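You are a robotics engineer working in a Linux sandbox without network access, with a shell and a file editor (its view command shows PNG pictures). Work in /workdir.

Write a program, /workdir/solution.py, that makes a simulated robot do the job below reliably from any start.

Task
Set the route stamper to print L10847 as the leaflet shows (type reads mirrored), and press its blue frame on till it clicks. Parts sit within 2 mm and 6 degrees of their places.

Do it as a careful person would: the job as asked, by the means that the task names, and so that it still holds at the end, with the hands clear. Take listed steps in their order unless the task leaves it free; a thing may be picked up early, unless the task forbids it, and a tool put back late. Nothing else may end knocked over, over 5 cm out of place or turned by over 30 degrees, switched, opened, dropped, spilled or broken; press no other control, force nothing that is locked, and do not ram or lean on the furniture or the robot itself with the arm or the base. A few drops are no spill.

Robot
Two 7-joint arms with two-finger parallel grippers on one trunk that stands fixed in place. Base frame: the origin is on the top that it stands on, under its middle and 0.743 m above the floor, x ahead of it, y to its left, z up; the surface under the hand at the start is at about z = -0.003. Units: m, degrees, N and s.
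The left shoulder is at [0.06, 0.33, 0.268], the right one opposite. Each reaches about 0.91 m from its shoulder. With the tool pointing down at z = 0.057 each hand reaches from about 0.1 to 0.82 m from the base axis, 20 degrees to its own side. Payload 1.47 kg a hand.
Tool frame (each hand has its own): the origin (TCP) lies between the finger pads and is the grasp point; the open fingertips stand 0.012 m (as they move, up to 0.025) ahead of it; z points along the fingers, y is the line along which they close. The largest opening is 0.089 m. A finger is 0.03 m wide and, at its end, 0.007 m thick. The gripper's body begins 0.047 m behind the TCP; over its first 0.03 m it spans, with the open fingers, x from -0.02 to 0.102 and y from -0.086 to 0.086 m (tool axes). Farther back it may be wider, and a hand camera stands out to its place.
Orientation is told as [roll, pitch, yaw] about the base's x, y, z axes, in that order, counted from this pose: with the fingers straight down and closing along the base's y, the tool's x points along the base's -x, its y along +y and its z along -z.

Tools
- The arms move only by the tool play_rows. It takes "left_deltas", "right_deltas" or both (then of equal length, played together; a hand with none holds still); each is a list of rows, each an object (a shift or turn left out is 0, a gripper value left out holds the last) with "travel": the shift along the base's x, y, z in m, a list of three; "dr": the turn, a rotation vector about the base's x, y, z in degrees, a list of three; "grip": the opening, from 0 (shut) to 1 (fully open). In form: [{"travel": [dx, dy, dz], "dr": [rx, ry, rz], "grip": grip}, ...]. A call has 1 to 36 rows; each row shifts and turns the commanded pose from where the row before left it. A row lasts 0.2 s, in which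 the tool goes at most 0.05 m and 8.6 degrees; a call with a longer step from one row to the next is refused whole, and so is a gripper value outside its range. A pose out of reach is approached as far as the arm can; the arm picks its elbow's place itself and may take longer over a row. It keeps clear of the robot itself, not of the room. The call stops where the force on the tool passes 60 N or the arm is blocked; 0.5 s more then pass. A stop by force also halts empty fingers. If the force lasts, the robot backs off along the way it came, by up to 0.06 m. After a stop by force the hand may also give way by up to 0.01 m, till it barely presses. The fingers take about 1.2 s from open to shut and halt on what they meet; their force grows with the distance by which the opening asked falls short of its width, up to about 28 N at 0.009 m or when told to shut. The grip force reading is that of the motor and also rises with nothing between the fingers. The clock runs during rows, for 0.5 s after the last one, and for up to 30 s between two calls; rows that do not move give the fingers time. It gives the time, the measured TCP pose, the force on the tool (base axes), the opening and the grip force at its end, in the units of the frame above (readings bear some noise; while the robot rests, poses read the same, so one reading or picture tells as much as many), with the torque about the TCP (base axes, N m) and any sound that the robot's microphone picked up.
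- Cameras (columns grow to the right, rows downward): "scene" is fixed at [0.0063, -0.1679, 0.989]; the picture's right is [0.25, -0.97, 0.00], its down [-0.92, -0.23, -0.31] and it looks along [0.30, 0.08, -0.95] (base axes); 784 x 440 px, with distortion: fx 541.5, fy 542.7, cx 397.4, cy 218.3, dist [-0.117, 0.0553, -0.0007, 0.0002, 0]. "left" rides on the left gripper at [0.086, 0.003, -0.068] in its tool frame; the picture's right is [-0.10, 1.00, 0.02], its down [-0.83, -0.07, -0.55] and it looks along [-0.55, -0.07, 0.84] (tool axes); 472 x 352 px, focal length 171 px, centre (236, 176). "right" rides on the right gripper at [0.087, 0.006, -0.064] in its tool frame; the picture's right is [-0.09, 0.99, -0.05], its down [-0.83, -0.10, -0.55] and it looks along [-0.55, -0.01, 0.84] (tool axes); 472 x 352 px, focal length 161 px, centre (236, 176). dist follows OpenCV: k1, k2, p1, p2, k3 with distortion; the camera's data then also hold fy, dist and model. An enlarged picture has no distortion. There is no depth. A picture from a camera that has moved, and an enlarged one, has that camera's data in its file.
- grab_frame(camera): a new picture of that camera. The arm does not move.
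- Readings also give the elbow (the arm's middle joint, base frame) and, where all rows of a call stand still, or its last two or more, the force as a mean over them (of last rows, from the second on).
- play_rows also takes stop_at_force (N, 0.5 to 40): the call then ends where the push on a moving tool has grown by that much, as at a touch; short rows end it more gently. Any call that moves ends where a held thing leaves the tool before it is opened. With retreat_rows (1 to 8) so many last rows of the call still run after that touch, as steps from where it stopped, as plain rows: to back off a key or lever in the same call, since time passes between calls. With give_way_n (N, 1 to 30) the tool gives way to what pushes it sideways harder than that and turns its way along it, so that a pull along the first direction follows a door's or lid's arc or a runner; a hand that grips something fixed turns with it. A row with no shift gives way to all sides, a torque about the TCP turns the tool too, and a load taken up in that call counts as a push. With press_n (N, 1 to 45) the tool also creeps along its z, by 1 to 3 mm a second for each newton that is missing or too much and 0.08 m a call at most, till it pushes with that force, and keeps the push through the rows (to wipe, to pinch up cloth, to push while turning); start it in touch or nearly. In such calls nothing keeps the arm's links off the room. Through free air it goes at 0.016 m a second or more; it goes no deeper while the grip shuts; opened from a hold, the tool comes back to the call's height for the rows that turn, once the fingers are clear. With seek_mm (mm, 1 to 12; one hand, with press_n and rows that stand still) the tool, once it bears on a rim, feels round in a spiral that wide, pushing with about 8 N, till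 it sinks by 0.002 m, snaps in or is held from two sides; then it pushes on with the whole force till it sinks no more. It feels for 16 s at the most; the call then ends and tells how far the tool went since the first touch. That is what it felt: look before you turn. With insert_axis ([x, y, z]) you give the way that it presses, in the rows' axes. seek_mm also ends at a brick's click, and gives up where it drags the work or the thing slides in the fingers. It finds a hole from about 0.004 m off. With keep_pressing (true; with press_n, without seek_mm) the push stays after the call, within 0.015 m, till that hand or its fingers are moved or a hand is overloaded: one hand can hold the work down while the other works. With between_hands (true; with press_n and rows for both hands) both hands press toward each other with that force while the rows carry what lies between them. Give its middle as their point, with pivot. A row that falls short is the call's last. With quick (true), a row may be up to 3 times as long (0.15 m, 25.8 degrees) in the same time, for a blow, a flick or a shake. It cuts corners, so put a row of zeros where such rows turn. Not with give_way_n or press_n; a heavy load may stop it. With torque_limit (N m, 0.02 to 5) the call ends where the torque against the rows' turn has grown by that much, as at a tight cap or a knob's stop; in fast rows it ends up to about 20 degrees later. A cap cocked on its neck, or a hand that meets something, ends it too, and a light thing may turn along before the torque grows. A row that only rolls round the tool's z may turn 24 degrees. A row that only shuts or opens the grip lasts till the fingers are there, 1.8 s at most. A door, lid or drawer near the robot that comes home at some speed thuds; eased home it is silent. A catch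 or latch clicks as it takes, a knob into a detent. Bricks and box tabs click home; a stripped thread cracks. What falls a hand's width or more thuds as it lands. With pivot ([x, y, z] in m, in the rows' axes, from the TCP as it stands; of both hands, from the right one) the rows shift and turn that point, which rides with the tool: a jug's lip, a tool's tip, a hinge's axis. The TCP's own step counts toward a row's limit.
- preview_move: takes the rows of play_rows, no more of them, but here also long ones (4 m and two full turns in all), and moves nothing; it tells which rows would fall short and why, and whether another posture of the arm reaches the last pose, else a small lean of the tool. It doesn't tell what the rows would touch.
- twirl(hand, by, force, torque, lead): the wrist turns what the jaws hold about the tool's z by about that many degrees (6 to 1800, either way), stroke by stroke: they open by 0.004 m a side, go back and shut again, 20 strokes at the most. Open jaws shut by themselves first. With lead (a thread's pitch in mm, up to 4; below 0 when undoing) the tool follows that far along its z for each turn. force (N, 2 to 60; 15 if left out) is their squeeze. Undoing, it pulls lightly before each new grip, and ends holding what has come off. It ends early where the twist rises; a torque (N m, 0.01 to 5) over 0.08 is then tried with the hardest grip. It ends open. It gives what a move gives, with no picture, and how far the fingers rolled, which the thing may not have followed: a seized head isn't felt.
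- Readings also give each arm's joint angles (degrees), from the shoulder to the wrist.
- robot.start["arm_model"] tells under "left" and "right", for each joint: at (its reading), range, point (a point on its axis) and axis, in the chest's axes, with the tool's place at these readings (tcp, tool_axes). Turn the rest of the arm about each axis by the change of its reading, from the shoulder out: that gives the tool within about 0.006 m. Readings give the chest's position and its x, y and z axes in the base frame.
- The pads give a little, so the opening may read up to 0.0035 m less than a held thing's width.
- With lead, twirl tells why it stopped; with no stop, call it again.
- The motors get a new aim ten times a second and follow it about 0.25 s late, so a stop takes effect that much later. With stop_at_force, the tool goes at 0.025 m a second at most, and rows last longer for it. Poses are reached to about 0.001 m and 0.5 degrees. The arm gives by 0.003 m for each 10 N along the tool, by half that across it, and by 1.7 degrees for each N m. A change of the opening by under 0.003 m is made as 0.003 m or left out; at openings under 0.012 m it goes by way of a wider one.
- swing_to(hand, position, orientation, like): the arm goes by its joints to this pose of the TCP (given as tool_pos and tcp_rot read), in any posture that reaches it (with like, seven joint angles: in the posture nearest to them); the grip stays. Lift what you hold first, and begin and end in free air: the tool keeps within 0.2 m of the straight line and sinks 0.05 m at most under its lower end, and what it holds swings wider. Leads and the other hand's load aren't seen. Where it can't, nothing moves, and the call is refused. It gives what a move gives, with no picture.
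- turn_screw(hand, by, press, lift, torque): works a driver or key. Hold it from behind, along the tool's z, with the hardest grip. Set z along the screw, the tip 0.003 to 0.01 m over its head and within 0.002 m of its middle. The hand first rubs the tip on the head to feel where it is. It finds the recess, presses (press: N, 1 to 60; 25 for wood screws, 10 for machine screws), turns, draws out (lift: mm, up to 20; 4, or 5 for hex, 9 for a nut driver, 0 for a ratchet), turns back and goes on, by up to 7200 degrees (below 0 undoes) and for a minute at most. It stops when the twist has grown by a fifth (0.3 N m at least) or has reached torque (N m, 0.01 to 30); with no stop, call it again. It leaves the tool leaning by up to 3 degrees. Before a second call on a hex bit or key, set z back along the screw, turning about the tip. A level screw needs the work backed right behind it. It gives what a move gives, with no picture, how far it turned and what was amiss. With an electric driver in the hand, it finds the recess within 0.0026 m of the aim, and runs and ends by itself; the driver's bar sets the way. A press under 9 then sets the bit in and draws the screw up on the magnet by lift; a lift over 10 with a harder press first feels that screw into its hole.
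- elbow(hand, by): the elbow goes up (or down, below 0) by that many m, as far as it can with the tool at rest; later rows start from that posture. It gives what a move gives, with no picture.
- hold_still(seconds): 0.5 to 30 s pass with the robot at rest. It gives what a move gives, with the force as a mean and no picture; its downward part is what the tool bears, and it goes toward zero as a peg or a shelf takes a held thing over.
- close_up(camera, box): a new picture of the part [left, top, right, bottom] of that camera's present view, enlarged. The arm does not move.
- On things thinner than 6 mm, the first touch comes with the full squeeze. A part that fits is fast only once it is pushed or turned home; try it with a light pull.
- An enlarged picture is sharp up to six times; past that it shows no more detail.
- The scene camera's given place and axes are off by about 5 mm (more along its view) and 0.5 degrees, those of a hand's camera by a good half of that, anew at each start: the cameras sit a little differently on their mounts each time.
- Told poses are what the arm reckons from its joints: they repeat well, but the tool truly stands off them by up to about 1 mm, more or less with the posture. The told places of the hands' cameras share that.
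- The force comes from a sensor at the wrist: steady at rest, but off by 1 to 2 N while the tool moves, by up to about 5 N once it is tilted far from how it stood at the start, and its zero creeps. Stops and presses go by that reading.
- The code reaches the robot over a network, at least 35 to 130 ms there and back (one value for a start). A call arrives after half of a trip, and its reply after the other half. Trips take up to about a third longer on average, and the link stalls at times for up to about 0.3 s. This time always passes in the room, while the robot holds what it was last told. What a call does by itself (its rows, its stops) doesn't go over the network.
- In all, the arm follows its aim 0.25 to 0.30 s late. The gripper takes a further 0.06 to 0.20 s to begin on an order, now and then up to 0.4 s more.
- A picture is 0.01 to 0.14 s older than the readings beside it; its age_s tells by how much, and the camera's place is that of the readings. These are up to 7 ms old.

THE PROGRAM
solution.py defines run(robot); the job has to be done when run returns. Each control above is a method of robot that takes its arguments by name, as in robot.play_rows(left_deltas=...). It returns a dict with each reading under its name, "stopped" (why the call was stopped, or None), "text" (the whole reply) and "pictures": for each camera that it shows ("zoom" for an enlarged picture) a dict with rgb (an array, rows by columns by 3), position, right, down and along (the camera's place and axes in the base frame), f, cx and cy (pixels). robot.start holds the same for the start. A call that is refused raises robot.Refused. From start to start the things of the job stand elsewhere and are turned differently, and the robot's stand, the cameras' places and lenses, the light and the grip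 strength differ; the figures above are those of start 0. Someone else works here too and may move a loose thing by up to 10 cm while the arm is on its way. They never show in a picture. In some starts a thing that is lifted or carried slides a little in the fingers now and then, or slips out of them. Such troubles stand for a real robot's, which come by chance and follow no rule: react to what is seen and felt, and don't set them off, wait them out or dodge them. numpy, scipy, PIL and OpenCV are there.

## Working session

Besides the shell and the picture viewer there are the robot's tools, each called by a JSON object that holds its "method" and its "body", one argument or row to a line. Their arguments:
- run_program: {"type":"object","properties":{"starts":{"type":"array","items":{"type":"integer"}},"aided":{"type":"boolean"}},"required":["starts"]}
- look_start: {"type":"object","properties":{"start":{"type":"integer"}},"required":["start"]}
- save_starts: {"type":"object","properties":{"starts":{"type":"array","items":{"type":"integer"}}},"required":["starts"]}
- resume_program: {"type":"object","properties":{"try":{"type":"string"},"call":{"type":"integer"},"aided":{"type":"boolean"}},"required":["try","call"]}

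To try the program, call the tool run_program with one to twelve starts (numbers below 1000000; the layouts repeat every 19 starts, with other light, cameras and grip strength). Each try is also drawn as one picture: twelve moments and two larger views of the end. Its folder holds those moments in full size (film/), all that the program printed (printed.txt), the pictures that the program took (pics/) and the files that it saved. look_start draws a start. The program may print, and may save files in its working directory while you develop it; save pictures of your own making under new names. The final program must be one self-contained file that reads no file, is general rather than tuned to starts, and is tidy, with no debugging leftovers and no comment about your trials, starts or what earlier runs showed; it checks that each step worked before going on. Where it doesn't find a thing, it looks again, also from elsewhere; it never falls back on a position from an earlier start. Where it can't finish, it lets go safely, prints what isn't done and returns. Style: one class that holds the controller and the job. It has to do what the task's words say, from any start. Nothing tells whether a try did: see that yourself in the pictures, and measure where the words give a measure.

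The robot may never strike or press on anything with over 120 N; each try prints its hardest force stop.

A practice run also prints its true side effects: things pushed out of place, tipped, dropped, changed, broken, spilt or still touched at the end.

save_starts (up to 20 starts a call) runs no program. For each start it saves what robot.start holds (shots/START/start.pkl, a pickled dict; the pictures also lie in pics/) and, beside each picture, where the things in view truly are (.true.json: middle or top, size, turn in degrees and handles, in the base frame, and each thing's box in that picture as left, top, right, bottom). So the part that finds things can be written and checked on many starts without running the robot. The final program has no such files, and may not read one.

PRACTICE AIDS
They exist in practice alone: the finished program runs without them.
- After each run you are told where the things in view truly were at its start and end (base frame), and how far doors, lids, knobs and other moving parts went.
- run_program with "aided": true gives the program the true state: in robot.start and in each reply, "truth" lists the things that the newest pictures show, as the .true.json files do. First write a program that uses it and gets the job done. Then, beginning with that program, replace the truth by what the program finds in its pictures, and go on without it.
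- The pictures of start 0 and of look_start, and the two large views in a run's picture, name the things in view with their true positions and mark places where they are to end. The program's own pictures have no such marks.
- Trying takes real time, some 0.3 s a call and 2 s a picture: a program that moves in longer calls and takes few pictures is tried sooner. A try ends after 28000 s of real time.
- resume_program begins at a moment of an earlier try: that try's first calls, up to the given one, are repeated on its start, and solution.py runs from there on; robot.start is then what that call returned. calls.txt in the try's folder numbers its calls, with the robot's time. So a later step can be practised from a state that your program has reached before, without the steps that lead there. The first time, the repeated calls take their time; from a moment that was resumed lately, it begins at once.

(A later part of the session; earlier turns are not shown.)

```bash
cd /workdir && cat src/d_job.py
```

```text
# ---------------------------------------------------------------- the controller and the job

OPEN = 89.0          # the largest opening
CARRY_HEIGHT = 68.0  # over the table: a load at this height passes over all parts
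SWING_HEIGHT = 125.0
SQUEEZE = 10.0       # how far the opening asked falls short of a part's width
SIDE_ROOM = 175.0    # how far to the left of all parts the hand may stick out, short of the wall
STILL = {"travel": [0, 0, 0]}
LEVEL = (5, 5, 3, 0.01, 0.01, 3)  # spread of a part that stands level
LOOSE = (6, 6, 6, 8, 8, 8)        # spread of a part that may lean
COARSE, FINE = (6, 4, 3, 2, 1.2, 0.7, 0.5), (2, 1.2, 0.7, 0.5, 0.5)


def title(name):
    return f"block {name}" if name in GLYPHS else f"the {name}"


class StamperJob:
    """A step that fails raises RuntimeError and is tried anew; LookupError ends the job."""

    def __init__(self, robot):
        self.robot = robot
        self.state = dict(robot.start)
        self.arms = {hand: make_arm(self.state["arm_model"][hand], self.state["chest position"])
                     for hand in HANDS}
        self.aims = {hand: self.tool(hand) for hand in HANDS}  # rows count from the commanded pose
        self.cameras = {}
        for hand in HANDS:
            picture = robot.grab_frame(camera=hand)["pictures"][hand]
            mount = inv(self.tool(hand)) @ self.camera_pose(picture)
            self.cameras[hand] = Record(told=mount, mount=mount, gain=self.gain(picture),
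                                        picture=picture, matched=0.0)
        self.table, self.measured = 0.0, False
        self.set_scale(1.0)
        self.leaflet = None
        self.leaflet_shape = make_shape([box(-215, 215, 0, 100, 0, 300)])
        self.things = {}        # name -> pose, of all known parts that are not in a hand
        self.last_seen = {}     # name -> place, of parts that went missing
        self.unread = []        # places of red patches that could not be read
        self.bare = np.zeros(MAP_GRID.shape[:2], bool)
        self.load = None        # the plan by which a part is held, with its pose in tool axes
        self.along = np.array([0.0, -1.0, 0.0])  # toward the body's end that takes the first block
        self.failures = Counter()
        self.done = []

    def set_scale(self, scale):
        self.scale = scale
        self.shapes = part_shapes(scale)
        self.gallery = glyph_gallery(self.shapes)

    # ------------------------------------------------------------ moving

    def call(self, control, **arguments):
        reply = getattr(self.robot, control)(**arguments)
        self.state.update(reply)
        return reply

    def tool(self, hand):
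        axes = Rotation.from_euler("xyz", self.state[hand + "_tcp_rot"], degrees=True).as_matrix()
        return pose(axes, 1000 * np.array(self.state[hand + "_tool_pos"])) @ TOOL_DOWN

    def joints(self, hand):
        return np.radians(self.state[hand + "_joint angles"])

    def opening(self, hand):
        return 1000 * self.state[hand + "_gripper_width"]

    def play(self, hand, rows, **options):
        """Plays rows on one hand and notices the loss of its load."""
        reply = self.call("play_rows", **{hand + "_deltas": rows}, **options)
        if reply["stopped"]:
            self.check_grip()
        return reply

    def check_grip(self):
        load = self.load
        if load:
            self.call("hold_still", seconds=0.8)
            if self.opening(load.hand) < load.width - 5:
                self.load, self.last_seen[load.name] = None, self.tool(load.hand)[:3, 3]
                raise RuntimeError("it slipped out of the fingers")

    def move(self, hand, *path, stride=25.0, touch=None, rest=2):
        """Goes straight through the poses. Tells whether it got there unstopped."""
        rows, here, goal = [], self.aims[hand], path[-1]
        for there in path:
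            way = step_between(here, there)
            for left in range(int(max(norm(way[:3]) / stride, norm(way[3:]) / 8)) + 1, 0, -1):
                step = np.round(step_between(here, there) / left, 1)  # as fine as the robot takes rows
                rows.append({"travel": (step[:3] / 1000).tolist(), "dr": step[3:].tolist()})
                here = nudged(here, step)
        rows += [STILL] * rest
        options = {"stop_at_force": touch} if touch else {}
        arrived = False
        try:
            arrived = (not any(self.play(hand, rows[i:i + 36], **options)["stopped"]
                               for i in range(0, len(rows), 36)) and self.is_at(hand, goal))
        finally:
            off = step_between(goal, self.tool(hand))
            self.aims[hand] = nudged(goal, off * (ramp(norm(off[:3]), 0.4, 2.5) if arrived else 1))
        return arrived

    def is_at(self, hand, goal, distance=4.0, angle=2.5):
        off = step_between(self.tool(hand), goal)
        return norm(off[:3]) < distance and norm(off[3:]) < angle

    def grip(self, hand, opening):
        self.play(hand, [{"grip": float(np.clip(opening / OPEN, 0, 1))}] + [STILL] * 3)

    @staticmethod
    def backed_off(tool, distance):
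        """The tool raised in the plane of its pads."""
        return shift(*distance * unit(UP - tool[2, 1] * tool[:3, 1])) @ tool

    def clearance(self, tool, opening, ignore=()):
        """The hand's least distance from the parts, the table, the robot, the wall and the leaflet."""
        hand = hand_shape(round(opening))
        wire = apply(tool, hand.wire)
        tips = hand.wire[:, 2] > tip_reach(opening) - 30
        gaps = [wire[tips, 2].min() - self.table + 5, wire[~tips, 2].min() - self.table - 10]
        for shape, T in self.screens(*ignore):
            if distance_to(hand, tool, apply(T, [shape.middle])) < shape.radius + 15:
                gaps += [distance_to(shape, T, wire), distance_to(hand, tool, apply(T, shape.wire))]
        wire = self.hull(tool, opening)
        wall = SIDE_ROOM + max(200, tool[1, 3] - 40, *(T[1, 3] for T in self.things.values()))
        gaps += [norm(wire[:, :2], axis=1).min() - 55, wall - wire[:, 1].max()]
        gaps += [norm(wire[:, :2] - arm.points[0, :2], axis=1).min() - 62 for arm in self.arms.values()]
        if self.leaflet is not None:
            sheet = self.leaflet @ turn(x=-LEAFLET_LEAN)
            gaps += [distance_to(self.leaflet_shape, sheet, wire) / 2 - 2,
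                     distance_to(hand, tool, apply(sheet, self.leaflet_shape.wire)) / 2 - 2]
        return min(gaps)

    def hull(self, tool, opening):
        """Points all round the hand and its load."""
        wire = hand_shape(round(opening)).wire
        if self.load:
            wire = np.r_[wire, apply(self.load.pose, self.shapes[self.load.name].wire)]
        return apply(tool, wire)

    def raised(self, hand, tool, height=CARRY_HEIGHT):
        """The tool backed off till all of the hand and its load is that high over the table."""
        lack = self.table + height - self.hull(tool, self.opening(hand))[:, 2].min()
        return self.backed_off(tool, max(0.0, lack))

    def lift(self, hand):
        goal = self.raised(hand, self.aims[hand])
        if not self.is_at(hand, goal):
            self.move(hand, goal, stride=15, rest=0)

    def swing(self, hand, goal, then=None):
        """Goes to the goal through free air, in a posture that also reaches the pose `then`."""
        arm, opening = self.arms[hand], self.opening(hand)
        for height in SWING_HEIGHT + np.array([0, 70, 160, 230]):
            start, end = (self.raised(hand, T, height) for T in (self.aims[hand], goal))
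            first = inverse(arm, start, [self.joints(hand)])[0][0]
            options = postures(arm, goal if then is None else then, end)
            for _, last in sorted(options, key=lambda o: o[0] + 0.1 * norm(o[1] - first))[:4]:
                way = forward(arm, np.linspace(first, last, 16))[0]
                if min(self.clearance(T, opening) for T in way[1:]) < 8:
                    continue
                if not self.is_at(hand, start):
                    self.move(hand, start, rest=0)
                angles = Rotation.from_matrix((end @ TOOL_DOWN)[:3, :3]).as_euler("xyz", degrees=True)
                try:
                    self.call("swing_to", hand=hand, position=(end[:3, 3] / 1000).tolist(),
                              orientation=angles.tolist(), like=np.degrees(last).tolist())
                except self.robot.Refused:
                    continue
                self.aims[hand] = end if self.is_at(hand, end) else self.tool(hand)
                self.check_grip()
                if self.is_at(hand, goal) or self.is_at(hand, end) and self.move(hand, goal):
                    return True
        return False

    def glide(self, hand, goal):
        """Goes straight to the goal, turning the way round that the wrist allows."""
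        arm, here = self.arms[hand], self.aims[hand]
        flat = [levelled(T @ TOOL_DOWN) for T in (here, goal)]
        leans = [turn_between(np.eye(4), inv(F) @ T @ TOOL_DOWN) for F, T in zip(flat, (here, goal))]
        sweep = wrapped(heading(goal[:3, 3] - arm.points[0]) - heading(here[:3, 3] - arm.points[0]))
        centring = sweep + arm.sense * np.degrees(self.joints(hand)[6])
        yaw = centring + wrapped(turn_between(*flat)[2] - centring)
        travel = goal[:3, 3] - here[:3, 3]
        count = int(max(norm(travel) / 24, np.hypot(yaw, norm(leans[1] - leans[0])) / 7.5)) + 1
        path = [shift(*u * travel) @ flat[0] @ turn(z=u * yaw) @ turn(*(1 - u) * leans[0] + u * leans[1])
                @ TOOL_DOWN for u in np.arange(1, count + 1) / count]
        if min(self.clearance(T, self.opening(hand)) for T in path) < 1:
            return False
        return self.move(hand, *path)

    def go(self, hand, goal, then=None):
        """Brings the hand to a pose in free air, with the other hand out of the way."""
        self.park(HANDS[hand == "left"])
        if self.is_at(hand, goal, 25, 12) and self.move(hand, goal):
            return True
        self.lift(hand)
        if self.load and self.glide(hand, goal):
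            return True
        return self.swing(hand, goal, then) or self.swing_round(hand, goal, then)

    def swing_round(self, hand, goal, then=None):
        """Swings by way of a pose in which the wrist is at the middle of its range."""
        shoulder = self.arms[hand].points[0]
        between = np.r_[330, shoulder[1] / 2, 320]
        return (self.swing(hand, tool_pose(between, heading(shoulder - between)))
                and self.swing(hand, goal, then))

    def park(self, hand):
        place = np.array([330, 250 if hand == "left" else -400, 330])
        if norm(self.tool(hand)[:3, 3] - place) > 20:
            goal = tool_pose(place, 90 if hand == "left" else -90)
            if not (self.swing(hand, goal) or self.swing_round(hand, goal)):
                raise RuntimeError(f"the {hand} arm can't get out of the way")

    # ------------------------------------------------------------ looking

    @staticmethod
    def camera_pose(picture):
        axes = Rotation.from_matrix(np.c_[picture["right"], picture["down"], picture["along"]])
        return pose(axes.as_matrix(), 1000 * np.array(picture["position"]))

    @staticmethod
    def gain(picture):
        """Factors that make the table, which fills most of a whole picture, a grey of 100."""
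        rgb = cv2.blur(np.float32(picture["rgb"]), (5, 5)).reshape(-1, 3) + 1
        rgb = rgb[rgb.sum(1) > np.percentile(rgb.sum(1), 40)]
        hue = np.log(rgb / rgb.mean(1, keepdims=True))
        off = norm(hue - np.median(hue, 0), axis=1)
        return 100 / np.median(rgb[off <= np.median(off)], 0)

    def geometry(self, hand, picture, tool):
        """A view without its image: the lens, the camera's pose and the hand that stands before it."""
        return Record(size=np.array(picture["rgb"].shape[1::-1]), f=picture["f"],
                      centre=np.array([picture["cx"], picture["cy"]]) - 0.5,
                      tool=tool, pose=tool @ self.cameras[hand].mount,
                      hand=(hand_shape(round(self.opening(hand) - 1.5), False), tool))

    def look(self, hand, box=None):
        """A view of the hand's camera, whole or enlarged."""
        if box is None:
            picture = self.call("grab_frame", camera=hand)["pictures"][hand]
        else:
            picture = self.call("close_up", camera=hand, box=[round(b) for b in box])["pictures"]["zoom"]
        camera = self.cameras[hand]
        view = self.geometry(hand, picture, self.camera_pose(picture) @ inv(camera.told))
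        view.image = cv2.GaussianBlur(np.float32(picture["rgb"]) * camera.gain, (0, 0), 0.7)
        view.noise = max(0.6, 0.9 * np.median(norm(np.diff(view.image, axis=1), axis=2)))
        return view

    def look_at(self, hand, points, margin):
        """An enlarged view that holds the points with a margin (mm) round them."""
        finder = self.geometry(hand, self.cameras[hand].picture, self.tool(hand))
        points = np.atleast_2d(points)
        pixels = pixels_of(finder, points).clip(0, finder.size)
        extent = np.ptp(pixels, axis=0) + 2 * margin * pixels_per_mm(finder, points.mean(0))
        half = finder.size * np.clip((extent / finder.size).max(), 1 / 6, 1) / 2
        middle = np.clip((pixels.min(0) + pixels.max(0)) / 2, half, finder.size - half)
        return self.look(hand, np.r_[middle - half, middle + half])

    def look_at_part(self, hand, name, T, margin=6):
        return self.look_at(hand, apply(T, self.shapes[name].wire), margin)

    def screens(self, *ignore):
        return [(self.shapes[name], T) for name, T in self.things.items() if name not in ignore]

    def fit_part(self, views, name, guess, spread=LOOSE, reaches=FINE):
        screens = self.screens(name)
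        if self.load and self.load.name != name:
            screens.append((self.shapes[self.load.name], self.tool(self.load.hand) @ self.load.pose))
        return fit_pose(views, self.shapes[name], guess, spread, reaches, screens)

    def aimed(self, hand, point, yaw, slant, distance):
        """The tool pose whose camera sees the point from that distance and slant off the vertical.

        The yaw counts from where the wrist is at the middle of its range.
        """
        arm = self.arms[hand]
        yaw = heading(arm.points[0] - point) + arm.sense * yaw
        tool = tool_pose((0, 0, 0), yaw, np.clip(18 - slant, -35, 10))
        eye = point + apply(turn(z=yaw) @ turn(y=-slant), distance * UP)
        return shift(*eye - (tool @ self.cameras[hand].mount)[:3, 3]) @ tool

    def visit(self, hand, tool):
        """Goes to a viewpoint, if it is free."""
        arrived = self.clearance(tool, self.opening(hand)) > 10 and self.go(hand, tool)
        if arrived and self.cameras[hand].matched < 0.85 and self.opening(hand) > OPEN - 5:
            self.calibrate(hand)
        return arrived

    # ------------------------------------------------------------ calibrating

    def calibrate(self, hand):
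        """Finds where the camera truly sits, from how it sees the open fingertips."""
        camera, finger, sightings = self.cameras[hand], finger_shape(), []
        for T in finger_poses(self.opening(hand)):
            view = self.look_at(hand, apply(self.tool(hand) @ T, finger.wire), 8)
            view.hand = (finger, shift(z=-1000))
            sightings.append((view, finger, lambda x, v=view, T=T: v.pose @ inv(nudged(camera.told, x)) @ T, ()))
        x, matched, _ = fit(sightings, (4, 4, 4, 0.1, 0.1, 0.1), (9, 7, 5, 3, 2, 1, 0.5, 0.3, 0.3))
        if matched > max(0.55, camera.matched):
            camera.mount, camera.matched = nudged(camera.told, x), matched

    def study_body(self, hand):
        """Views the body from several sides, for the parts' scale and the table's height."""
        body, shape, views = self.things["body"], self.shapes["body"], []
        for yaw, distance in ((110, 330), (110, 160), (-110, 160), (20, 160), (150, 160), (-60, 180)):
            if len(views) < 3 and self.visit(hand, self.aimed(hand, body[:3, 3], yaw, 18, distance)):
                self.call("hold_still", seconds=0.5)
                views.append(self.look_at_part(hand, "body", body, 14))

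        def place(x, grown=1.0):
            return nudged(body, np.r_[x[:3], 0, 0, x[3]]) @ pose(np.eye(3) * grown)

        x, coloured, matched = fit([(view, shape, lambda x: place(x, 1 + x[4] / 100), ()) for view in views],
                                   (9, 9, 9, 4, 5), (9, 7, 6, 4, 3, 2, 1.5, 1.5))
        if len(views) < 2 or coloured < 0.65 or matched < 0.55:
            return False
        self.set_scale(self.scale * (1 + x[4] / 100))
        self.place_body(place(x))
        self.table, self.measured = place(x)[2, 3] - self.scale * BODY_HEIGHT, True
        return True

    # ------------------------------------------------------------ finding

    def on_table(self, point):
        """Whether a place lies before the robot and not behind the leaflet's foot."""
        if self.leaflet is not None:
            x, y, _ = apply(inv(self.leaflet), point)
            if abs(x) < 260 and y > 12:
                return False
        return -50 < point[0] < 650 and abs(point[1]) < 600

    def rests(self, name, T):
        """Whether a part at that pose could lie on the table or on another part."""
        return -12 < apply(T, self.shapes[name].wire)[:, 2].min() - self.table < 70 and self.on_table(T[:3, 3])

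    def forget(self, name):
        self.last_seen[name] = self.things.pop(name)[:3, 3]

    def spot_leaflet(self, views):
        _, x, y, yaw = match_leaflet(views, self.table, range(250, 650, 10), range(-400, 400, 10),
                                     range(-150, -29, 4), 12)
        near = np.arange(-24, 25, 2)
        score, x, y, yaw = match_leaflet(views, self.table, x + near, y + near, yaw + near[::2] / 4, 5)
        if score > 0.5:
            self.leaflet = shift(x, y, self.table) @ turn(z=yaw)

    def spot_body(self, hand, view):
        for guess in match_outline([view], darkness, self.table + 0.8 * self.scale * BODY_HEIGHT,
                                   self.shapes["body"].parts[0].rings, range(-180, 0, 4)):
            if not self.on_table(guess[:3, 3]):
                continue
            guess = guess @ shift(z=0.2 * self.scale * BODY_HEIGHT)
            near = self.look_at_part(hand, "body", guess, 20)
            found = fit_pose([near], self.shapes["body"], guess, (15, 15, 2 if self.measured else 25, 0.01, 0.01, 5),
                             (10, 8) + COARSE)
            if found.coloured > 0.6 and found.matched > (0.35 if self.done else 0.5):
                return found.pose
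        return None

    def spot_frame(self, hand, view):
        shape = self.shapes["frame"]
        for height in (18, 50):
            for guess in match_outline([view], blueness, self.table + height, shape.parts[0].rings[:2],
                                       range(-180, 0, 4)):
                if self.on_table(guess[:3, 3]):
                    guess = guess @ shift(*-shape.middle)
                    near = self.look_at_part(hand, "frame", guess, 20)
                    found = fit_pose([near], shape, guess, (15, 15, 25, 8, 8, 6), (10, 8) + COARSE)
                    if found.good and self.rests("frame", found.pose):
                        return found.pose
        return None

    def read_block(self, view, blob, *hints):
        """The block whose glyph the blob is, as a fit with a name, or None. Hints are (name, pose)."""
        readings = []
        for name, guess in [*guess_blocks(view, blob, self.gallery, self.table), *hints]:
            shape = self.shapes[name]
            found = fit_pose([view], shape, guess, (12, 12, 12, 7, 7, 7), (2, 1.5) + FINE[1:])
            found.name, found.overlap = name, overlap(view, shape, found.pose, blob)
            found.score = found.overlap + 2 * found.matched + 0.1 * (tilt(found.pose) < 5)
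            if found.good and found.overlap > 0.68 and self.rests(name, found.pose):
                readings.append(found)
        return max(readings, key=lambda found: found.score, default=None)

    def glyph_point(self, T):
        return apply(T, self.scale * TYPE_TOP * UP)

    def new_patches(self, view, *sure):
        """Forgets the blocks that the view shows to be gone. Gives the red patches of unknown ones."""
        blobs = red_blobs(view)
        known = []
        for name in [name for name in self.things if name in GLYPHS]:
            T = self.things[name]
            point = self.glyph_point(T)
            density, pixel = pixels_per_mm(view, point), pixels_of(view, point)
            own = [blob for blob in blobs if norm(blob.centre - pixel) < 9 * density]
            known += map(id, own)
            plain = (T[:3, 2] @ unit(view.pose[:3, 3] - point) > 0.5 and density > 0.7
                     and in_sight(view, point[None], self.screens(name), 12 * density).all())
            if plain and not own and name not in (*sure, *self.done):
                self.forget(name)
        patches = []
        for blob in blobs:
            blob.point = point_at_height(view, blob.centre, self.table + 30)
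            area = blob.area / pixels_per_mm(view, blob.point) ** 2
            if id(blob) not in known and 12 < area < 500 and self.on_table(blob.point):
                patches.append(blob)
        return patches

    def spot_blocks(self, hand, views, *sure):
        """Brings the blocks up to date with the views, reading new ones in enlarged pictures."""
        places = [blob.point for view in views for blob in self.new_patches(view, *sure)]
        while places:
            place = places.pop(0)
            near = self.look_at(hand, place, 30)
            for blob in self.new_patches(near, *sure):
                if not (blob.whole and (norm(blob.point - place) < 15 or in_picture(
                        near, blob.centre, 25 * pixels_per_mm(near, blob.point)))):
                    continue
                places = [other for other in places if norm(other - blob.point) > 10]
                found = self.read_block(near, blob)
                if found and (found.name not in self.things or found.score > 2.25):
                    self.things[found.name] = found.pose
                else:
                    self.unread.append(blob.point)

    def scan(self, hand, name):
        """Looks for a part from where the hand is, and notes where the table is bare."""
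        view = self.look(hand)
        rgb, seen = top_view(view, self.table)
        self.bare[seen] = ((np.abs(shade(rgb, BLUE)) < 0.17) & (rgb.mean(-1) > 45))[seen]
        if self.leaflet is None:
            self.spot_leaflet([view])
        if name in GLYPHS:
            quarters = [np.r_[x, y, x + 0.54, y + 0.54] for x, y in product((0, 0.46), repeat=2)]
            self.spot_blocks(hand, [self.look(hand, box * np.tile(view.size, 2)) for box in quarters])
        elif name == "frame" and (T := self.spot_frame(hand, view)) is not None:
            self.things["frame"] = T
        elif name == "body" and (T := self.spot_body(hand, view)) is not None:
            self.place_body(T)

    def lookouts(self, hand, name):
        """Tool poses to search from: over a part's last place, all over the table, round unread patches."""
        likeliest = {"body": -90, "frame": -300}.get(name, 140)
        areas = sorted([(300, 140), (300, -90), (300, -300), (190, 190)], key=lambda a: abs(a[1] - likeliest))
        if name in self.last_seen:
            areas.insert(0, self.last_seen[name])
        sides, circled = ((110, 10), (-110, 35), (0, 35), (160, 35)), []
        for (yaw, slant), area in [*product(sides, areas[:1]), *product(sides, areas[1:])]:
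            yield self.aimed(hand, np.r_[area[:2], self.table + 20], yaw, slant, 330)
            while name in GLYPHS and self.unread:
                patch = self.unread.pop(0)
                for around in (110, -110, 0, 55, -55, 160):
                    known = [self.glyph_point(T) for other, T in self.things.items() if other in GLYPHS]
                    if all(norm((patch - place)[:2]) > 25 for place in known + circled):
                        yield self.aimed(hand, patch, around, 45, 190)
                circled.append(patch)

    def find(self, hand, name):
        """Searches till the part's pose is known."""
        for tool in self.lookouts(hand, name):
            if name in self.things:
                return
            if self.visit(hand, tool):
                self.scan(hand, name)
        if name not in self.things:
            raise LookupError(f"{title(name)} is not to be found")

    def seat(self, name):
        """The pose in which a part is to end. Seen from above, the type reads from right to left."""
        if name == "frame":
            return self.things["body"]
        return self.things["body"] @ shift(*self.scale * np.array([PITCH * (2.5 - CODE.index(name)), 0, -FOOT_TOP]))

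    def place_body(self, T):
        """Notes the body's pose, the same way round as before. The parts that are set ride with it."""
        self.things["body"] = T if T[:3, 0] @ self.along >= 0 else T @ HALF_TURN
        self.along = self.things["body"][:3, 0]
        self.things.update({name: self.seat(name) for name in self.done})

    def track_body(self, views):
        found = self.fit_part(views, "body", self.things["body"], LEVEL, COARSE[1:])
        if found.coloured < 0.55 or found.matched < 0.45:
            self.forget("body")
            return False
        self.place_body(found.pose)
        return True

    def read_again(self, hand, name):
        """Makes sure from near of what a block shows and of how it lies."""
        T = self.things[name]
        view = self.look_at_part(hand, name, T, 12)
        for blob in red_blobs(view):
            if blob.whole and overlap(view, self.shapes[name], T, blob) > 0.1:
                found = self.read_block(view, blob, (name, T))
                if found and found.pose[:3, 2] @ unit(view.pose[:3, 3] - T[:3, 3]) > 0.5:
                    self.forget(name)
                    self.things[found.name] = found.pose
                break
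        if name not in self.things:
            raise RuntimeError("another block stands in its place")

    def track(self, hand, name, either_way=False):
        """Refines a part's pose in a near picture, or forgets the part if it isn't there."""
        views = [self.look_at_part(hand, name, self.things[name], 9)]
        found = self.fit_part(views, name, self.things[name], LOOSE, COARSE[1:])
        level = tilt(found.pose) < (2 if name == "frame" else 5)
        guess, spread = (levelled(found.pose), LEVEL) if level else (found.pose, LOOSE)
        guesses = [guess, guess @ HALF_TURN] if either_way else [guess]
        found = max((self.fit_part(views, name, T, spread) for T in guesses), key=lambda fit: fit.coloured)
        if not found.good:
            self.forget(name)
            raise RuntimeError("it is not where it was seen")
        self.things[name] = found.pose
```

```bash
cd /workdir && cat src/e_job.py
```

```text
    # ------------------------------------------------------------ planning

    @staticmethod
    def grasp(axes, tip, width, cost, seated=None, set_down=None):
        """A way to hold a part, in its axes, and the pose in its seat or on the table that it leads to."""
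        hold = pose(axes[:3, :3], tip) @ shift(z=-tip_reach(width))
        return Record(hold=hold, width=width, cost=cost, seated=seated, set_down=set_down)

    def seating_grasps(self, name):
        """Holds that can take the part into its seat; on a block they stay off its set neighbour."""
        if name == "frame":
            width, height = self.scale * WIDTH, 2.0
            spots = [(x, abs(x) / 25) for x in (0, 22, -22, 45, -45)]
        else:
            width, height = self.scale * HEAD, self.scale * FOOT_TOP + 3
            flush = self.scale * (PITCH - THICKNESS / 2) - 15
            spots = [(flush - gap, abs(gap - 3) / 4) for gap in (3, 2, 5.5, 8)]
            if not self.done:
                spots += [(0, 0), (6, 0.5)]
        ways = [np.eye(4), HALF_TURN] if name in SYMMETRIC else [np.eye(4)]
        for (x, cost), flip, way in product(spots, (0, 1), ways):
            yield self.grasp(way @ turn(z=180 * flip) @ TOOL_DOWN, apply(way, (x, 0, height)), width,
                             cost + 0.5 * flip, seated=way)

    def turning_grasps(self, name):
        """Holds by which a block can be set down on a free place, nearer to upright if it lies."""
        T, wire = self.things[name], self.shapes[name].wire
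        upright = tilt(T) < 35
        for axis, width in ((1, HEAD if upright else FOOT), (0, THICKNESS)):
            closing = T[:3, axis] * np.copysign(1, np.cross(T[:3, 2], UP) @ T[:3, axis])
            if abs(closing[2]) > 0.72:
                continue
            down = unit(closing[2] * closing - UP)
            plumb = pose(T[:3, :3].T @ np.c_[np.cross(closing, down), closing, down])
            lacking = 180 - tilt(plumb)
            leans = [(lacking, 0)] if upright else [(55, 28), (45, 28), (28, 55), (20, 55), (12, 55), (0, 0)]
            for (first, second), flip, aside in product(leans, (0, 180), (0, 9, -9) if upright else (0,)):
                first = min(first, lacking)
                second = min(second, lacking - first)
                if flip and second > 30:
                    continue
                axes = plumb @ turn(y=-first)
                end = TOOL_DOWN @ turn(y=second) @ inv(axes)
                tip = self.scale * FOOT_TOP * UP + aside * axes[:3, 0] + (3 * UP if upright else 9 * axes[:3, 2])
                for stance, lean in ((T, first), (end, second)) * 3:
                    lack = apply(stance, wire)[:, 2].min() + 2 + 15 * np.sin(np.radians(lean)) - apply(stance, tip)[2]
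                    tip = tip + max(0.0, lack) * stance[2, :3]
                cost = 8 + (min(lacking, 90) - first - second) / 12 + abs(aside) / 20 + (axis == 0)
                yield self.grasp(axes @ turn(z=flip), tip, self.scale * width, cost, set_down=end)

    def effort(self, hand, tool, opening, ignore):
        """The cost of a tool pose, from its clearance and the arm's posture; infinite if it can't be."""
        gap = min(self.clearance(self.backed_off(tool, back), opening, ignore) for back in (0, 12))
        options = postures(self.arms[hand], tool, self.backed_off(tool, 70)) if gap > -2 else []
        return options[0][0] + 4 * max(0.0, 2.5 - gap) if options else np.inf

    def plan(self, name):
        """The cheapest way to take the part as it lies."""
        T, best = self.things[name], Record(cost=np.inf)
        grasps = list(self.seating_grasps(name)) if tilt(T) < 35 else []
        grasps += self.turning_grasps(name) if name in GLYPHS else []
        options = [(grasp.cost + 5 * (hand != self.hand_for(name)) + 2 * (play < 10), hand, play, grasp)
                   for grasp, hand, play in product(grasps, HANDS, (11, 6))]
        for cost, hand, play, grasp in sorted(options, key=lambda option: option[0]):
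            key = (name, hand, *np.round(grasp.hold[:3, 0]), *np.round(grasp.hold[:3, 3] / 5))
            cost += 3 * self.failures[key]
            if cost < best.cost:
                cost += self.effort(hand, T @ grasp.hold, grasp.width + play, [name])
            if cost < best.cost and grasp.seated is not None:
                cost += self.effort(hand, self.seat(name) @ grasp.seated @ grasp.hold, grasp.width + 8,
                                    ["body", name, *self.done])
            if cost < best.cost:
                best = Record(**{**vars(grasp), "cost": cost}, hand=hand, name=name, play=play, key=key)
        if best.cost == np.inf:
            self.forget(name)
            raise RuntimeError("there is no way to take it")
        return best

    @staticmethod
    def hand_for(name):
        return "left" if name in GLYPHS else "right"

    def free_place(self, stance):
        """The tool pose that sets the load down in that stance, at any yaw, on bare table."""
        load, shape = self.load, self.shapes[self.load.name]
        arm, here = self.arms[load.hand], self.tool(load.hand)
        room = cv2.distanceTransform(np.uint8(self.bare), cv2.DIST_L2, 5)[::10, ::10].ravel() * MAP_CELL
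        spots = MAP_GRID[::10, ::10].reshape(-1, 2)
        for other, T in self.screens():
            room = np.minimum(room, norm(spots[:, None] - apply(T, other.wire[::5])[:, :2], axis=2).min(1) - 10)
        costs = (norm(spots - here[:2, 3], axis=1) / 200 + norm(spots - (290, 0), axis=1) / 150
                 + (shape.radius + 25 - room).clip(0) / 5)
        stance = pose(stance[:3, :3]) @ shift(*-shape.middle)
        height = self.table + 0.5 - apply(stance, shape.wire)[:, 2].min()
        options = []
        for i in np.argsort(costs)[:60]:
            if room[i] < shape.radius or not self.on_table(np.r_[spots[i], self.table]) or len(options) > 25:
                continue
            for yaw in range(0, 360, 30):
                tool = shift(*spots[i], height) @ turn(z=yaw) @ stance @ inv(load.pose)
                if self.clearance(shift(z=8) @ tool, load.width + 10) > 8:
                    options += [(costs[i] + cost + 0.4 * norm(joints - self.joints(load.hand)), tool)
                                for cost, joints in postures(arm, tool, shift(z=70) @ tool)[:1]]
        if not options:
            raise RuntimeError("there is no free place to set it down")
        return min(options, key=lambda option: option[0])[1]

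    # ------------------------------------------------------------ handling

    def reach(self, hand, goal, then=None):
        if not self.go(hand, goal, then):
            raise RuntimeError("the arm does not get there")

    def approach(self, name):
        """Brings a hand over the part and plans anew from the near view. Gives the plan."""
        for looks in range(4):
            plan = self.plan(name)
            grasp = self.things[name] @ plan.hold
            over = self.raised(plan.hand, self.backed_off(grasp, 35))
            if looks and self.is_at(plan.hand, over, 25, 12):
                break
            self.failures[plan.key] += 1
            self.reach(plan.hand, over, grasp)
            self.failures[plan.key] -= 1
            if name in GLYPHS:
                self.read_again(plan.hand, name)
            self.track(plan.hand, name, either_way=name == "8")
            self.spot_blocks(plan.hand, [self.look_at(plan.hand, grasp[:3, 3], 80)], name)
        return plan

    def pick(self, name):
        plan = self.approach(name)
        hand, grasp = plan.hand, self.things[name] @ plan.hold
        self.failures[plan.key] += 1
        self.grip(hand, plan.width + plan.play)
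        self.reach(hand, self.raised(hand, self.backed_off(grasp, 35)), grasp)
        if not self.move(hand, grasp, stride=4, touch=5):
            self.forget(name)
            raise RuntimeError("the fingers met something")
        self.track(hand, name)
        if not self.is_at(hand, self.things[name] @ plan.hold, 2.0, 6):
            self.move(hand, self.things[name] @ plan.hold, touch=5)
        self.grip(hand, plan.width - SQUEEZE)
        if abs(self.opening(hand) - plan.width + 1) > 3.5:
            self.grip(hand, plan.width + plan.play)
            self.forget(name)
            raise RuntimeError("the fingers did not close on it as they should")
        self.failures[plan.key] -= 1
        held = inv(self.tool(hand)) @ self.things.pop(name)
        plan.pose, plan.bias, self.load = squeezed(held, self.shapes[name].middle), np.eye(4), plan
        if name in GLYPHS and plan.seated is not None and tilt(self.tool(hand) @ held) < 1:
            self.check_load()
            seen = self.load.pose
            self.load.bias = inv(squeezed(seen, self.shapes[name].middle)) @ squeezed(held, self.shapes[name].middle)
            self.load.pose = seen @ self.load.bias
        self.lift(hand)

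    def check_load(self):
        """Measures how the load sits in the fingers."""
        load = self.load
        guess = self.tool(load.hand) @ load.pose @ inv(load.bias)
        view = self.look_at_part(load.hand, load.name, guess, 8)
        found = self.fit_part([view], load.name, guess, (3, 1, 3, 1, 6, 1), COARSE[2:])
        if found.coloured < 0.4 or found.matched < 0.5:
            self.check_grip()
            raise RuntimeError("it has shifted in the fingers")
        load.pose = inv(view.tool) @ found.pose @ load.bias

    def release(self):
        load, self.load = self.load, None
        self.things[load.name] = self.tool(load.hand) @ load.pose
        self.grip(load.hand, load.width + 8)

    def set_down(self):
        """Sets the load down on a free place."""
        hand, stance = self.load.hand, self.load.set_down
        tool = self.free_place(np.eye(4) if stance is None else stance)
        self.reach(hand, self.raised(hand, tool), tool)
        if self.move(hand, shift(z=10) @ tool, stride=5, touch=6, rest=0):
            self.move(hand, tool, stride=2, touch=4)
        self.release()
        self.lift(hand)

    def over_seat(self, height, x=0.0, y=0.0):
        return self.seat(self.load.name) @ shift(x, y, height) @ self.load.seated @ inv(self.load.pose)

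    def view_seat(self, height):
        """Takes the load to that height over its seat and measures the body and the load from there."""
        hand, name, views = self.load.hand, self.load.name, []
        for aside in (-62, 62) if name == "frame" else (0,):
            goal = self.over_seat(height, y=aside * self.scale)
            if aside and self.clearance(goal, self.load.width) < 5:
                continue
            self.reach(hand, goal, self.over_seat(0))
            views.append(self.look_at_part(hand, "body", self.things["body"]))
        if name in GLYPHS:
            views.append(self.look_at(hand, apply(self.seat(name), FOOT_TOP * UP), 32))
        self.check_load()
        return self.track_body(views)

    def insert(self):
        """Lowers the load into its seat, a little aside each time that it meets the rim."""
        hand, name = self.load.hand, self.load.name
        rim = self.scale * (TYPE_TOP - FOOT_TOP if name == "frame" else FOOT_TOP)
        high = self.table + CARRY_HEIGHT - self.seat(name)[2, 3]
        for _ in range(3):
            if self.view_seat(high) and (name == "frame" or self.view_seat(rim + 10)):
                break
            self.find(hand, "body")
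        else:
            raise RuntimeError("the body can't be measured")
        for x, y in ((0, 0), (0, 0), (0.7, 0), (-0.7, 0), (0, 0.7), (0, -0.7), (1.4, 0), (-1.4, 0)):
            self.move(hand, self.over_seat(rim + 4, x, y), rest=1)
            self.move(hand, self.over_seat(0.5, x, y), stride=2.2, touch=4)
            if (inv(self.seat(name)) @ self.tool(hand) @ self.load.pose)[2, 3] < 0.6 * self.scale * FOOT_TOP:
                self.release()
                return
            self.move(hand, shift(z=10) @ self.aims[hand])
            if not self.view_seat(rim + 10):
                break
        raise RuntimeError("it does not go into its seat")

    def is_seated(self, name):
        off = inv(self.seat(name)) @ self.things[name]
        right_way = off[0, 0] > 0.99 or name in SYMMETRIC and off[0, 0] < -0.99
        return right_way and norm(off[:3, 3]) < 3 and tilt(off) < 5

    def press_frame(self, hand):
        """Presses on both rails of the frame, with the fingers astride the type."""
        opening = 33 * self.scale
        way = np.eye(4) if self.tool(hand)[:3, 1] @ self.seat("frame")[:3, 1] > 0 else HALF_TURN
        top = self.seat("frame") @ way @ shift(z=self.scale * FRAME_HEIGHT + tip_reach(opening)) @ TOOL_DOWN
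        self.move(hand, shift(z=24) @ self.aims[hand])
        self.track(hand, "frame")
        self.grip(hand, opening)
        self.move(hand, shift(z=14) @ top)
        self.move(hand, shift(z=-2) @ top, stride=2, touch=4)
        for force in (15, 30, 45):
            self.play(hand, [STILL] * 10, press_n=force)
        self.aims[hand] = self.tool(hand)
        self.lift(hand)
        self.track(hand, "frame")

    def recover(self):
        """Frees the hands after a setback."""
        for hand in HANDS:
            self.lift(hand)
        if self.load:
            self.set_down()

    # ------------------------------------------------------------ the job

    def survey(self):
        """Finds the leaflet and measures the body."""
        for hand in HANDS:
            self.calibrate(hand)
        views = [self.look(hand) for hand in HANDS]
        self.spot_leaflet(views)
        for hand in HANDS * 2:
            self.find(hand, "body")
            if self.study_body(hand):
                self.spot_leaflet(views)
                return
            self.forget("body")
        raise LookupError("the body can't be measured")

    def try_part(self, name):
        """One go at a part. Tells whether it is set now, and not just made easier to take."""
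        self.recover()
        self.find(self.hand_for(name), "body")
        self.find(self.hand_for(name), name)
        if name in GLYPHS and self.is_seated(name):
            return True
        self.pick(name)
        hand = self.load.hand
        if self.load.seated is None:
            self.set_down()
            self.forget(name)
            return False
        self.insert()
        if name == "frame":
            self.press_frame(hand)
            return True
        self.lift(hand)
        self.things[name] = self.seat(name)
        self.track(hand, name)
        return self.is_seated(name)

    def set_part(self, name):
        for _ in range(10):
            try:
                if self.try_part(name):
                    self.done.append(name)
                    return
            except (RuntimeError, self.robot.Refused) as setback:
                print(f"Setback with {title(name)}: {setback}.")
        raise LookupError(f"{title(name)} could not be set")

    def run(self):
        steps = [*CODE, "frame"]
        try:
            self.survey()
            for name in steps:
                self.set_part(name)
            print(f"The stamper is set to print {CODE} and its frame has clicked on.")
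        except (LookupError, RuntimeError, self.robot.Refused) as trouble:
            print(f"Stopped: {trouble}. Not set: {', '.join(title(n) for n in steps if n not in self.done)}.")
        self.recover()
        for hand in HANDS:
            self.move(hand, self.raised(hand, self.aims[hand], 160))


def run(robot):
    StamperJob(robot).run()
```

```bash
cd /workdir && cat dev/dbg.py dev/t_full.py dev/rep.py dev/ed.py dev/lg.sh dev/mont.py; ls runs runs/012_start3
```

```text
import pickle, time, traceback
class Rec:
    def __init__(s,r): s._r=r; s.log=[]; s.start=r.start; s.Refused=r.Refused
    def __getattr__(s,n):
        f=getattr(s._r,n)
        def g(**k):
            try: o=f(**k)
            except s.Refused as e:
                s.log.append((n,k,str(e))); LOG('REFUSED',n,str(e)[:200]); raise
            s.log.append((n,k,o))
            if n in('play_rows','swing_to'):
                h=k.get('hand') or ('left' if 'left_deltas' in k else 'right')
                extra=[l for l in o['text'].split('\n') if not l.startswith(('left','right','chest','clock'))]
                LOG(f'  [{len(s.log)}]',n,h,o['clock'],o[h+'_tool_pos'],o[h+'_tcp_rot'],[round(a) for a in o[h+'_joint angles']],'F',o[h+'_ft_force'],'w',o[h+'_gripper_width'],o['stopped'] or '',extra or '')
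            return o
        return g
LOGF=[]
def LOG(*a): LOGF.append(' '.join(str(x) for x in a))
def PT(T): return None if T is None else f'({T[0,3]:.1f},{T[1,3]:.1f},{T[2,3]:.1f}) yaw {heading(T[:3,0]):.1f} tilt {tilt(T):.1f}'
def FMT(o):
    if isinstance(o,np.ndarray): return PT(o) if o.shape==(4,4) else (str(o.round(2).tolist()) if o.size<13 else '..')
    if isinstance(o,Record): return '{'+' '.join(k+':'+FMT(v) for k,v in vars(o).items() if k in('pose','name','coloured','matched','overlap','hand','goal','hold','cost','final','width') and 'image' not in vars(o))+'}'
    if isinstance(o,(float,np.floating)): return f'{o:.2f}'
    if isinstance(o,(list,tuple)): return '['+','.join(FMT(x) for x in o[:8])+']'
    return str(o)
def trace(*names):
    for n in names:
        if not hasattr(StamperJob,n): continue
        def mk(n,f):
            def g(self,*a,**k):
                o=f(self,*a,**k); LOG(n,*[x for x in a if isinstance(x,str)],'->',FMT(o)); return o
            return g
        setattr(StamperJob,n,mk(n,getattr(StamperJob,n)))
_fit=fit
def fit(sightings,spread,reaches):
    o=_fit(sightings,spread,reaches)
    if len(spread)>6 or spread[3]==0.1 and len(sightings)==2: LOG('    fit',FMT(o))
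    return o
def wrap(main):
    def run(robot):
        r=Rec(robot)
        try: main(r)
        except Exception: LOG(traceback.format_exc()); print(traceback.format_exc()[-600:])
        for l in r.log:
            if isinstance(l[2],dict):
                for p in (l[2].get('pictures') or {}).values(): p['rgb']=cv2.imencode('.png',np.array(p['rgb']))[1]
        pickle.dump((r.start,r.log),open('rec.pkl','wb')); open('log.txt','w').write('\n'.join(LOGF)+'\n')
    return run
trace('spot_body','spot_frame','read_block','study_body','fit_part','plan','free_place','forget','is_seated','view_seat','try_part','glide')
_cl=StamperJob.check_load
def cl(self):
    _cl(self); l=self.load; LOG('   load',FMT((TOOL_DOWN@l.pose)[:3,3]),FMT(turn_between(TOOL_DOWN@inv(l.hold),TOOL_DOWN@l.pose)),'bias',FMT(l.bias[:3,3]),FMT(turn_between(np.eye(4),l.bias)))
StamperJob.check_load=cl
_is=StamperJob.is_seated
def iss(self,n):
    E=inv(self.seat(n))@self.things[n]
    if norm(E[:3,3])<20: LOG('   SEAT',n,FMT(E[:3,3]),FMT(turn_between(np.eye(4),E)))
    return _is(self,n)
StamperJob.is_seated=iss
import builtins
def print(*a): LOG('PRINT',*a); builtins.print(*a)
def main(robot):
    global J
    J=StamperJob(robot); J.run(); LOG('scale',J.scale*172,'table',J.table)
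run=wrap(main)
# offline helpers: exec(open('dev/rep.py').read())
import glob,pickle,sys,os
open('/tmp/all.py','w').write(''.join(open(f).read() for f in sorted(glob.glob('/workdir/src/*.py')))); exec(compile(open('/tmp/all.py').read(),'/tmp/all.py','exec'))
exec(open('/workdir/dev/dbg.py').read())
class Stop(BaseException): pass
class Replay:
    class Refused(Exception): pass
    def __init__(s,run,upto=None):
        s.start,s.log=pickle.load(open(f'{run}/rec.pkl','rb')); s.i=0; s.upto=upto or len(s.log)
        for o in [s.start]+[l[2] for l in s.log]:
            if isinstance(o,dict):
                for p in (o.get('pictures') or {}).values():
                    if p['rgb'].ndim<3: p['rgb']=cv2.imdecode(p['rgb'],1)
    def __getattr__(s,n):
        def g(**k):
            if s.i>=s.upto: raise Stop()
            m,kk,o=s.log[s.i]
            if m!=n: print('MISMATCH at',s.i+1,n,m); raise Stop()
            s.i+=1
            if isinstance(o,str): raise s.Refused(o)
            return o
        return g
def draw(view,items,zoom=2):
    im=cv2.resize((255*np.clip(view.image/np.percentile(view.image,99.5),0,1)**0.8).astype(np.uint8)[...,::-1],None,fx=zoom,fy=zoom,interpolation=cv2.INTER_CUBIC)
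    for k,(shape,T) in enumerate(items):
        p=visible_edges(view,shape,T,[it for j,it in enumerate(items) if j!=k])[1]
        for q in p: cv2.circle(im,tuple(np.int32(((q+0.5)*zoom-0.5)*16)),22,[(0,255,0),(0,255,255),(255,255,0),(255,0,255)][k%4],-1,cv2.LINE_AA,4)
    return im
def grid(ims,cols,out):
    ims=list(ims)
    while len(ims)%cols: ims.append(ims[0]*0)
    cv2.imwrite(out,np.vstack([np.hstack(ims[i:i+cols]) for i in range(0,len(ims),cols)]))
class Still:
    class Refused(Exception): pass
    def __init__(s,n):
        import json
        s.start=pickle.load(open(f'/workdir/shots/{n}/start.pkl','rb'))
        s.true={x['name']:x for c in ('scene','left','right') for x in json.load(open(f'/workdir/shots/{n}/pics/000_{c}.true.json'))['things']}
    def grab_frame(s,camera): return s.start
SHOTS=sorted(int(x) for x in os.listdir('/workdir/shots') if x.isdigit() and os.path.exists(f'/workdir/shots/{x}/start.pkl'))
def collect(run,method,upto=None):
    """replays the run with its own code and collects calls of a method"""
    import types
    m=types.ModuleType('m'); src=open(glob.glob(f'/workdir/runs/{run}*/solution.py')[0]).read(); exec(src,m.__dict__); m.print=lambda *a:None
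    calls=[]; f=getattr(m.StamperJob,method); r=Replay(glob.glob(f'/workdir/runs/{run}*')[0],upto)
    def g(self,*a,**k):
        st=Record(i=r.i,things=dict(self.things),load=self.load and Record(**vars(self.load)),a=a,k=k,job=self,state=dict(self.state),done=list(self.done),out=None); calls.append(st)
        st.out=f(self,*a,**k); return st.out
    setattr(m.StamperJob,method,g)
    try: m.main(r)
    except Stop: pass
    return calls
import glob
FILES={f:open(f).read() for f in sorted(glob.glob('/workdir/src/*.py'))}
def _which(a):
    fs=[f for f,s in FILES.items() if a in s]; assert len(fs)==1 and FILES[fs[0]].count(a)==1,(len(fs),a); return fs[0]
def rep(a,b):
    f=_which(a); FILES[f]=FILES[f].replace(a,b)
def cut(a,b,new):
    f=_which(a); s=FILES[f]; i=s.index(a); j=s.index(b,i+1) if b else len(s); FILES[f]=s[:i]+new+s[j:]
def save():
    for f,s in FILES.items(): open(f,'w').write(s)
#!/bin/sh
# compact log: lg.sh run from to
sed -n "${2:-1},${3:-9999}p" /workdir/runs/$1*/log.txt | sed -e 's/play_rows/rows/; s/swing_to/swing/; s/, /,/g; s/coloured/c/; s/matched/m/; s/pose://; s/  */ /g; s/fit_part/fit/; s/overlap/o/' | cut -c1-${W:-210}
import sys,cv2,numpy as np
# usage: mont.py out cols rot(0/1) files...
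out,cols,rot=sys.argv[1],int(sys.argv[2]),int(sys.argv[3])
ims=[cv2.imread(f) for f in sys.argv[4:]]
res=[]
for f,i in zip(sys.argv[4:],ims):
    if rot&1: i=i[::-1,::-1].copy()
    if not rot&2: i=(255*np.clip(i/max(np.percentile(i,99.5),30),0,1)**0.75).astype(np.uint8)
    cv2.putText(i,f.split('/')[-1][:-4],(3,12),0,0.45,(0,255,255),1); res.append(i)
H=max(i.shape[0] for i in res);W=max(i.shape[1] for i in res)
res=[np.pad(i,((0,H-i.shape[0]),(0,W-i.shape[1]),(0,0))) for i in res]
while len(res)%cols: res.append(res[0]*0)
cv2.imwrite(out,np.vstack([np.hstack(res[i:i+cols]) for i in range(0,len(res),cols)]))
runs:
002_start0
004_start0
005_start5
006_start3
007_start3
008_start3
009_start3
010_start3
011_start3
012_start3

runs/012_start3:
calls.txt
film
film.png
log.txt
pics
printed.txt
rec.pkl
solution.py
```

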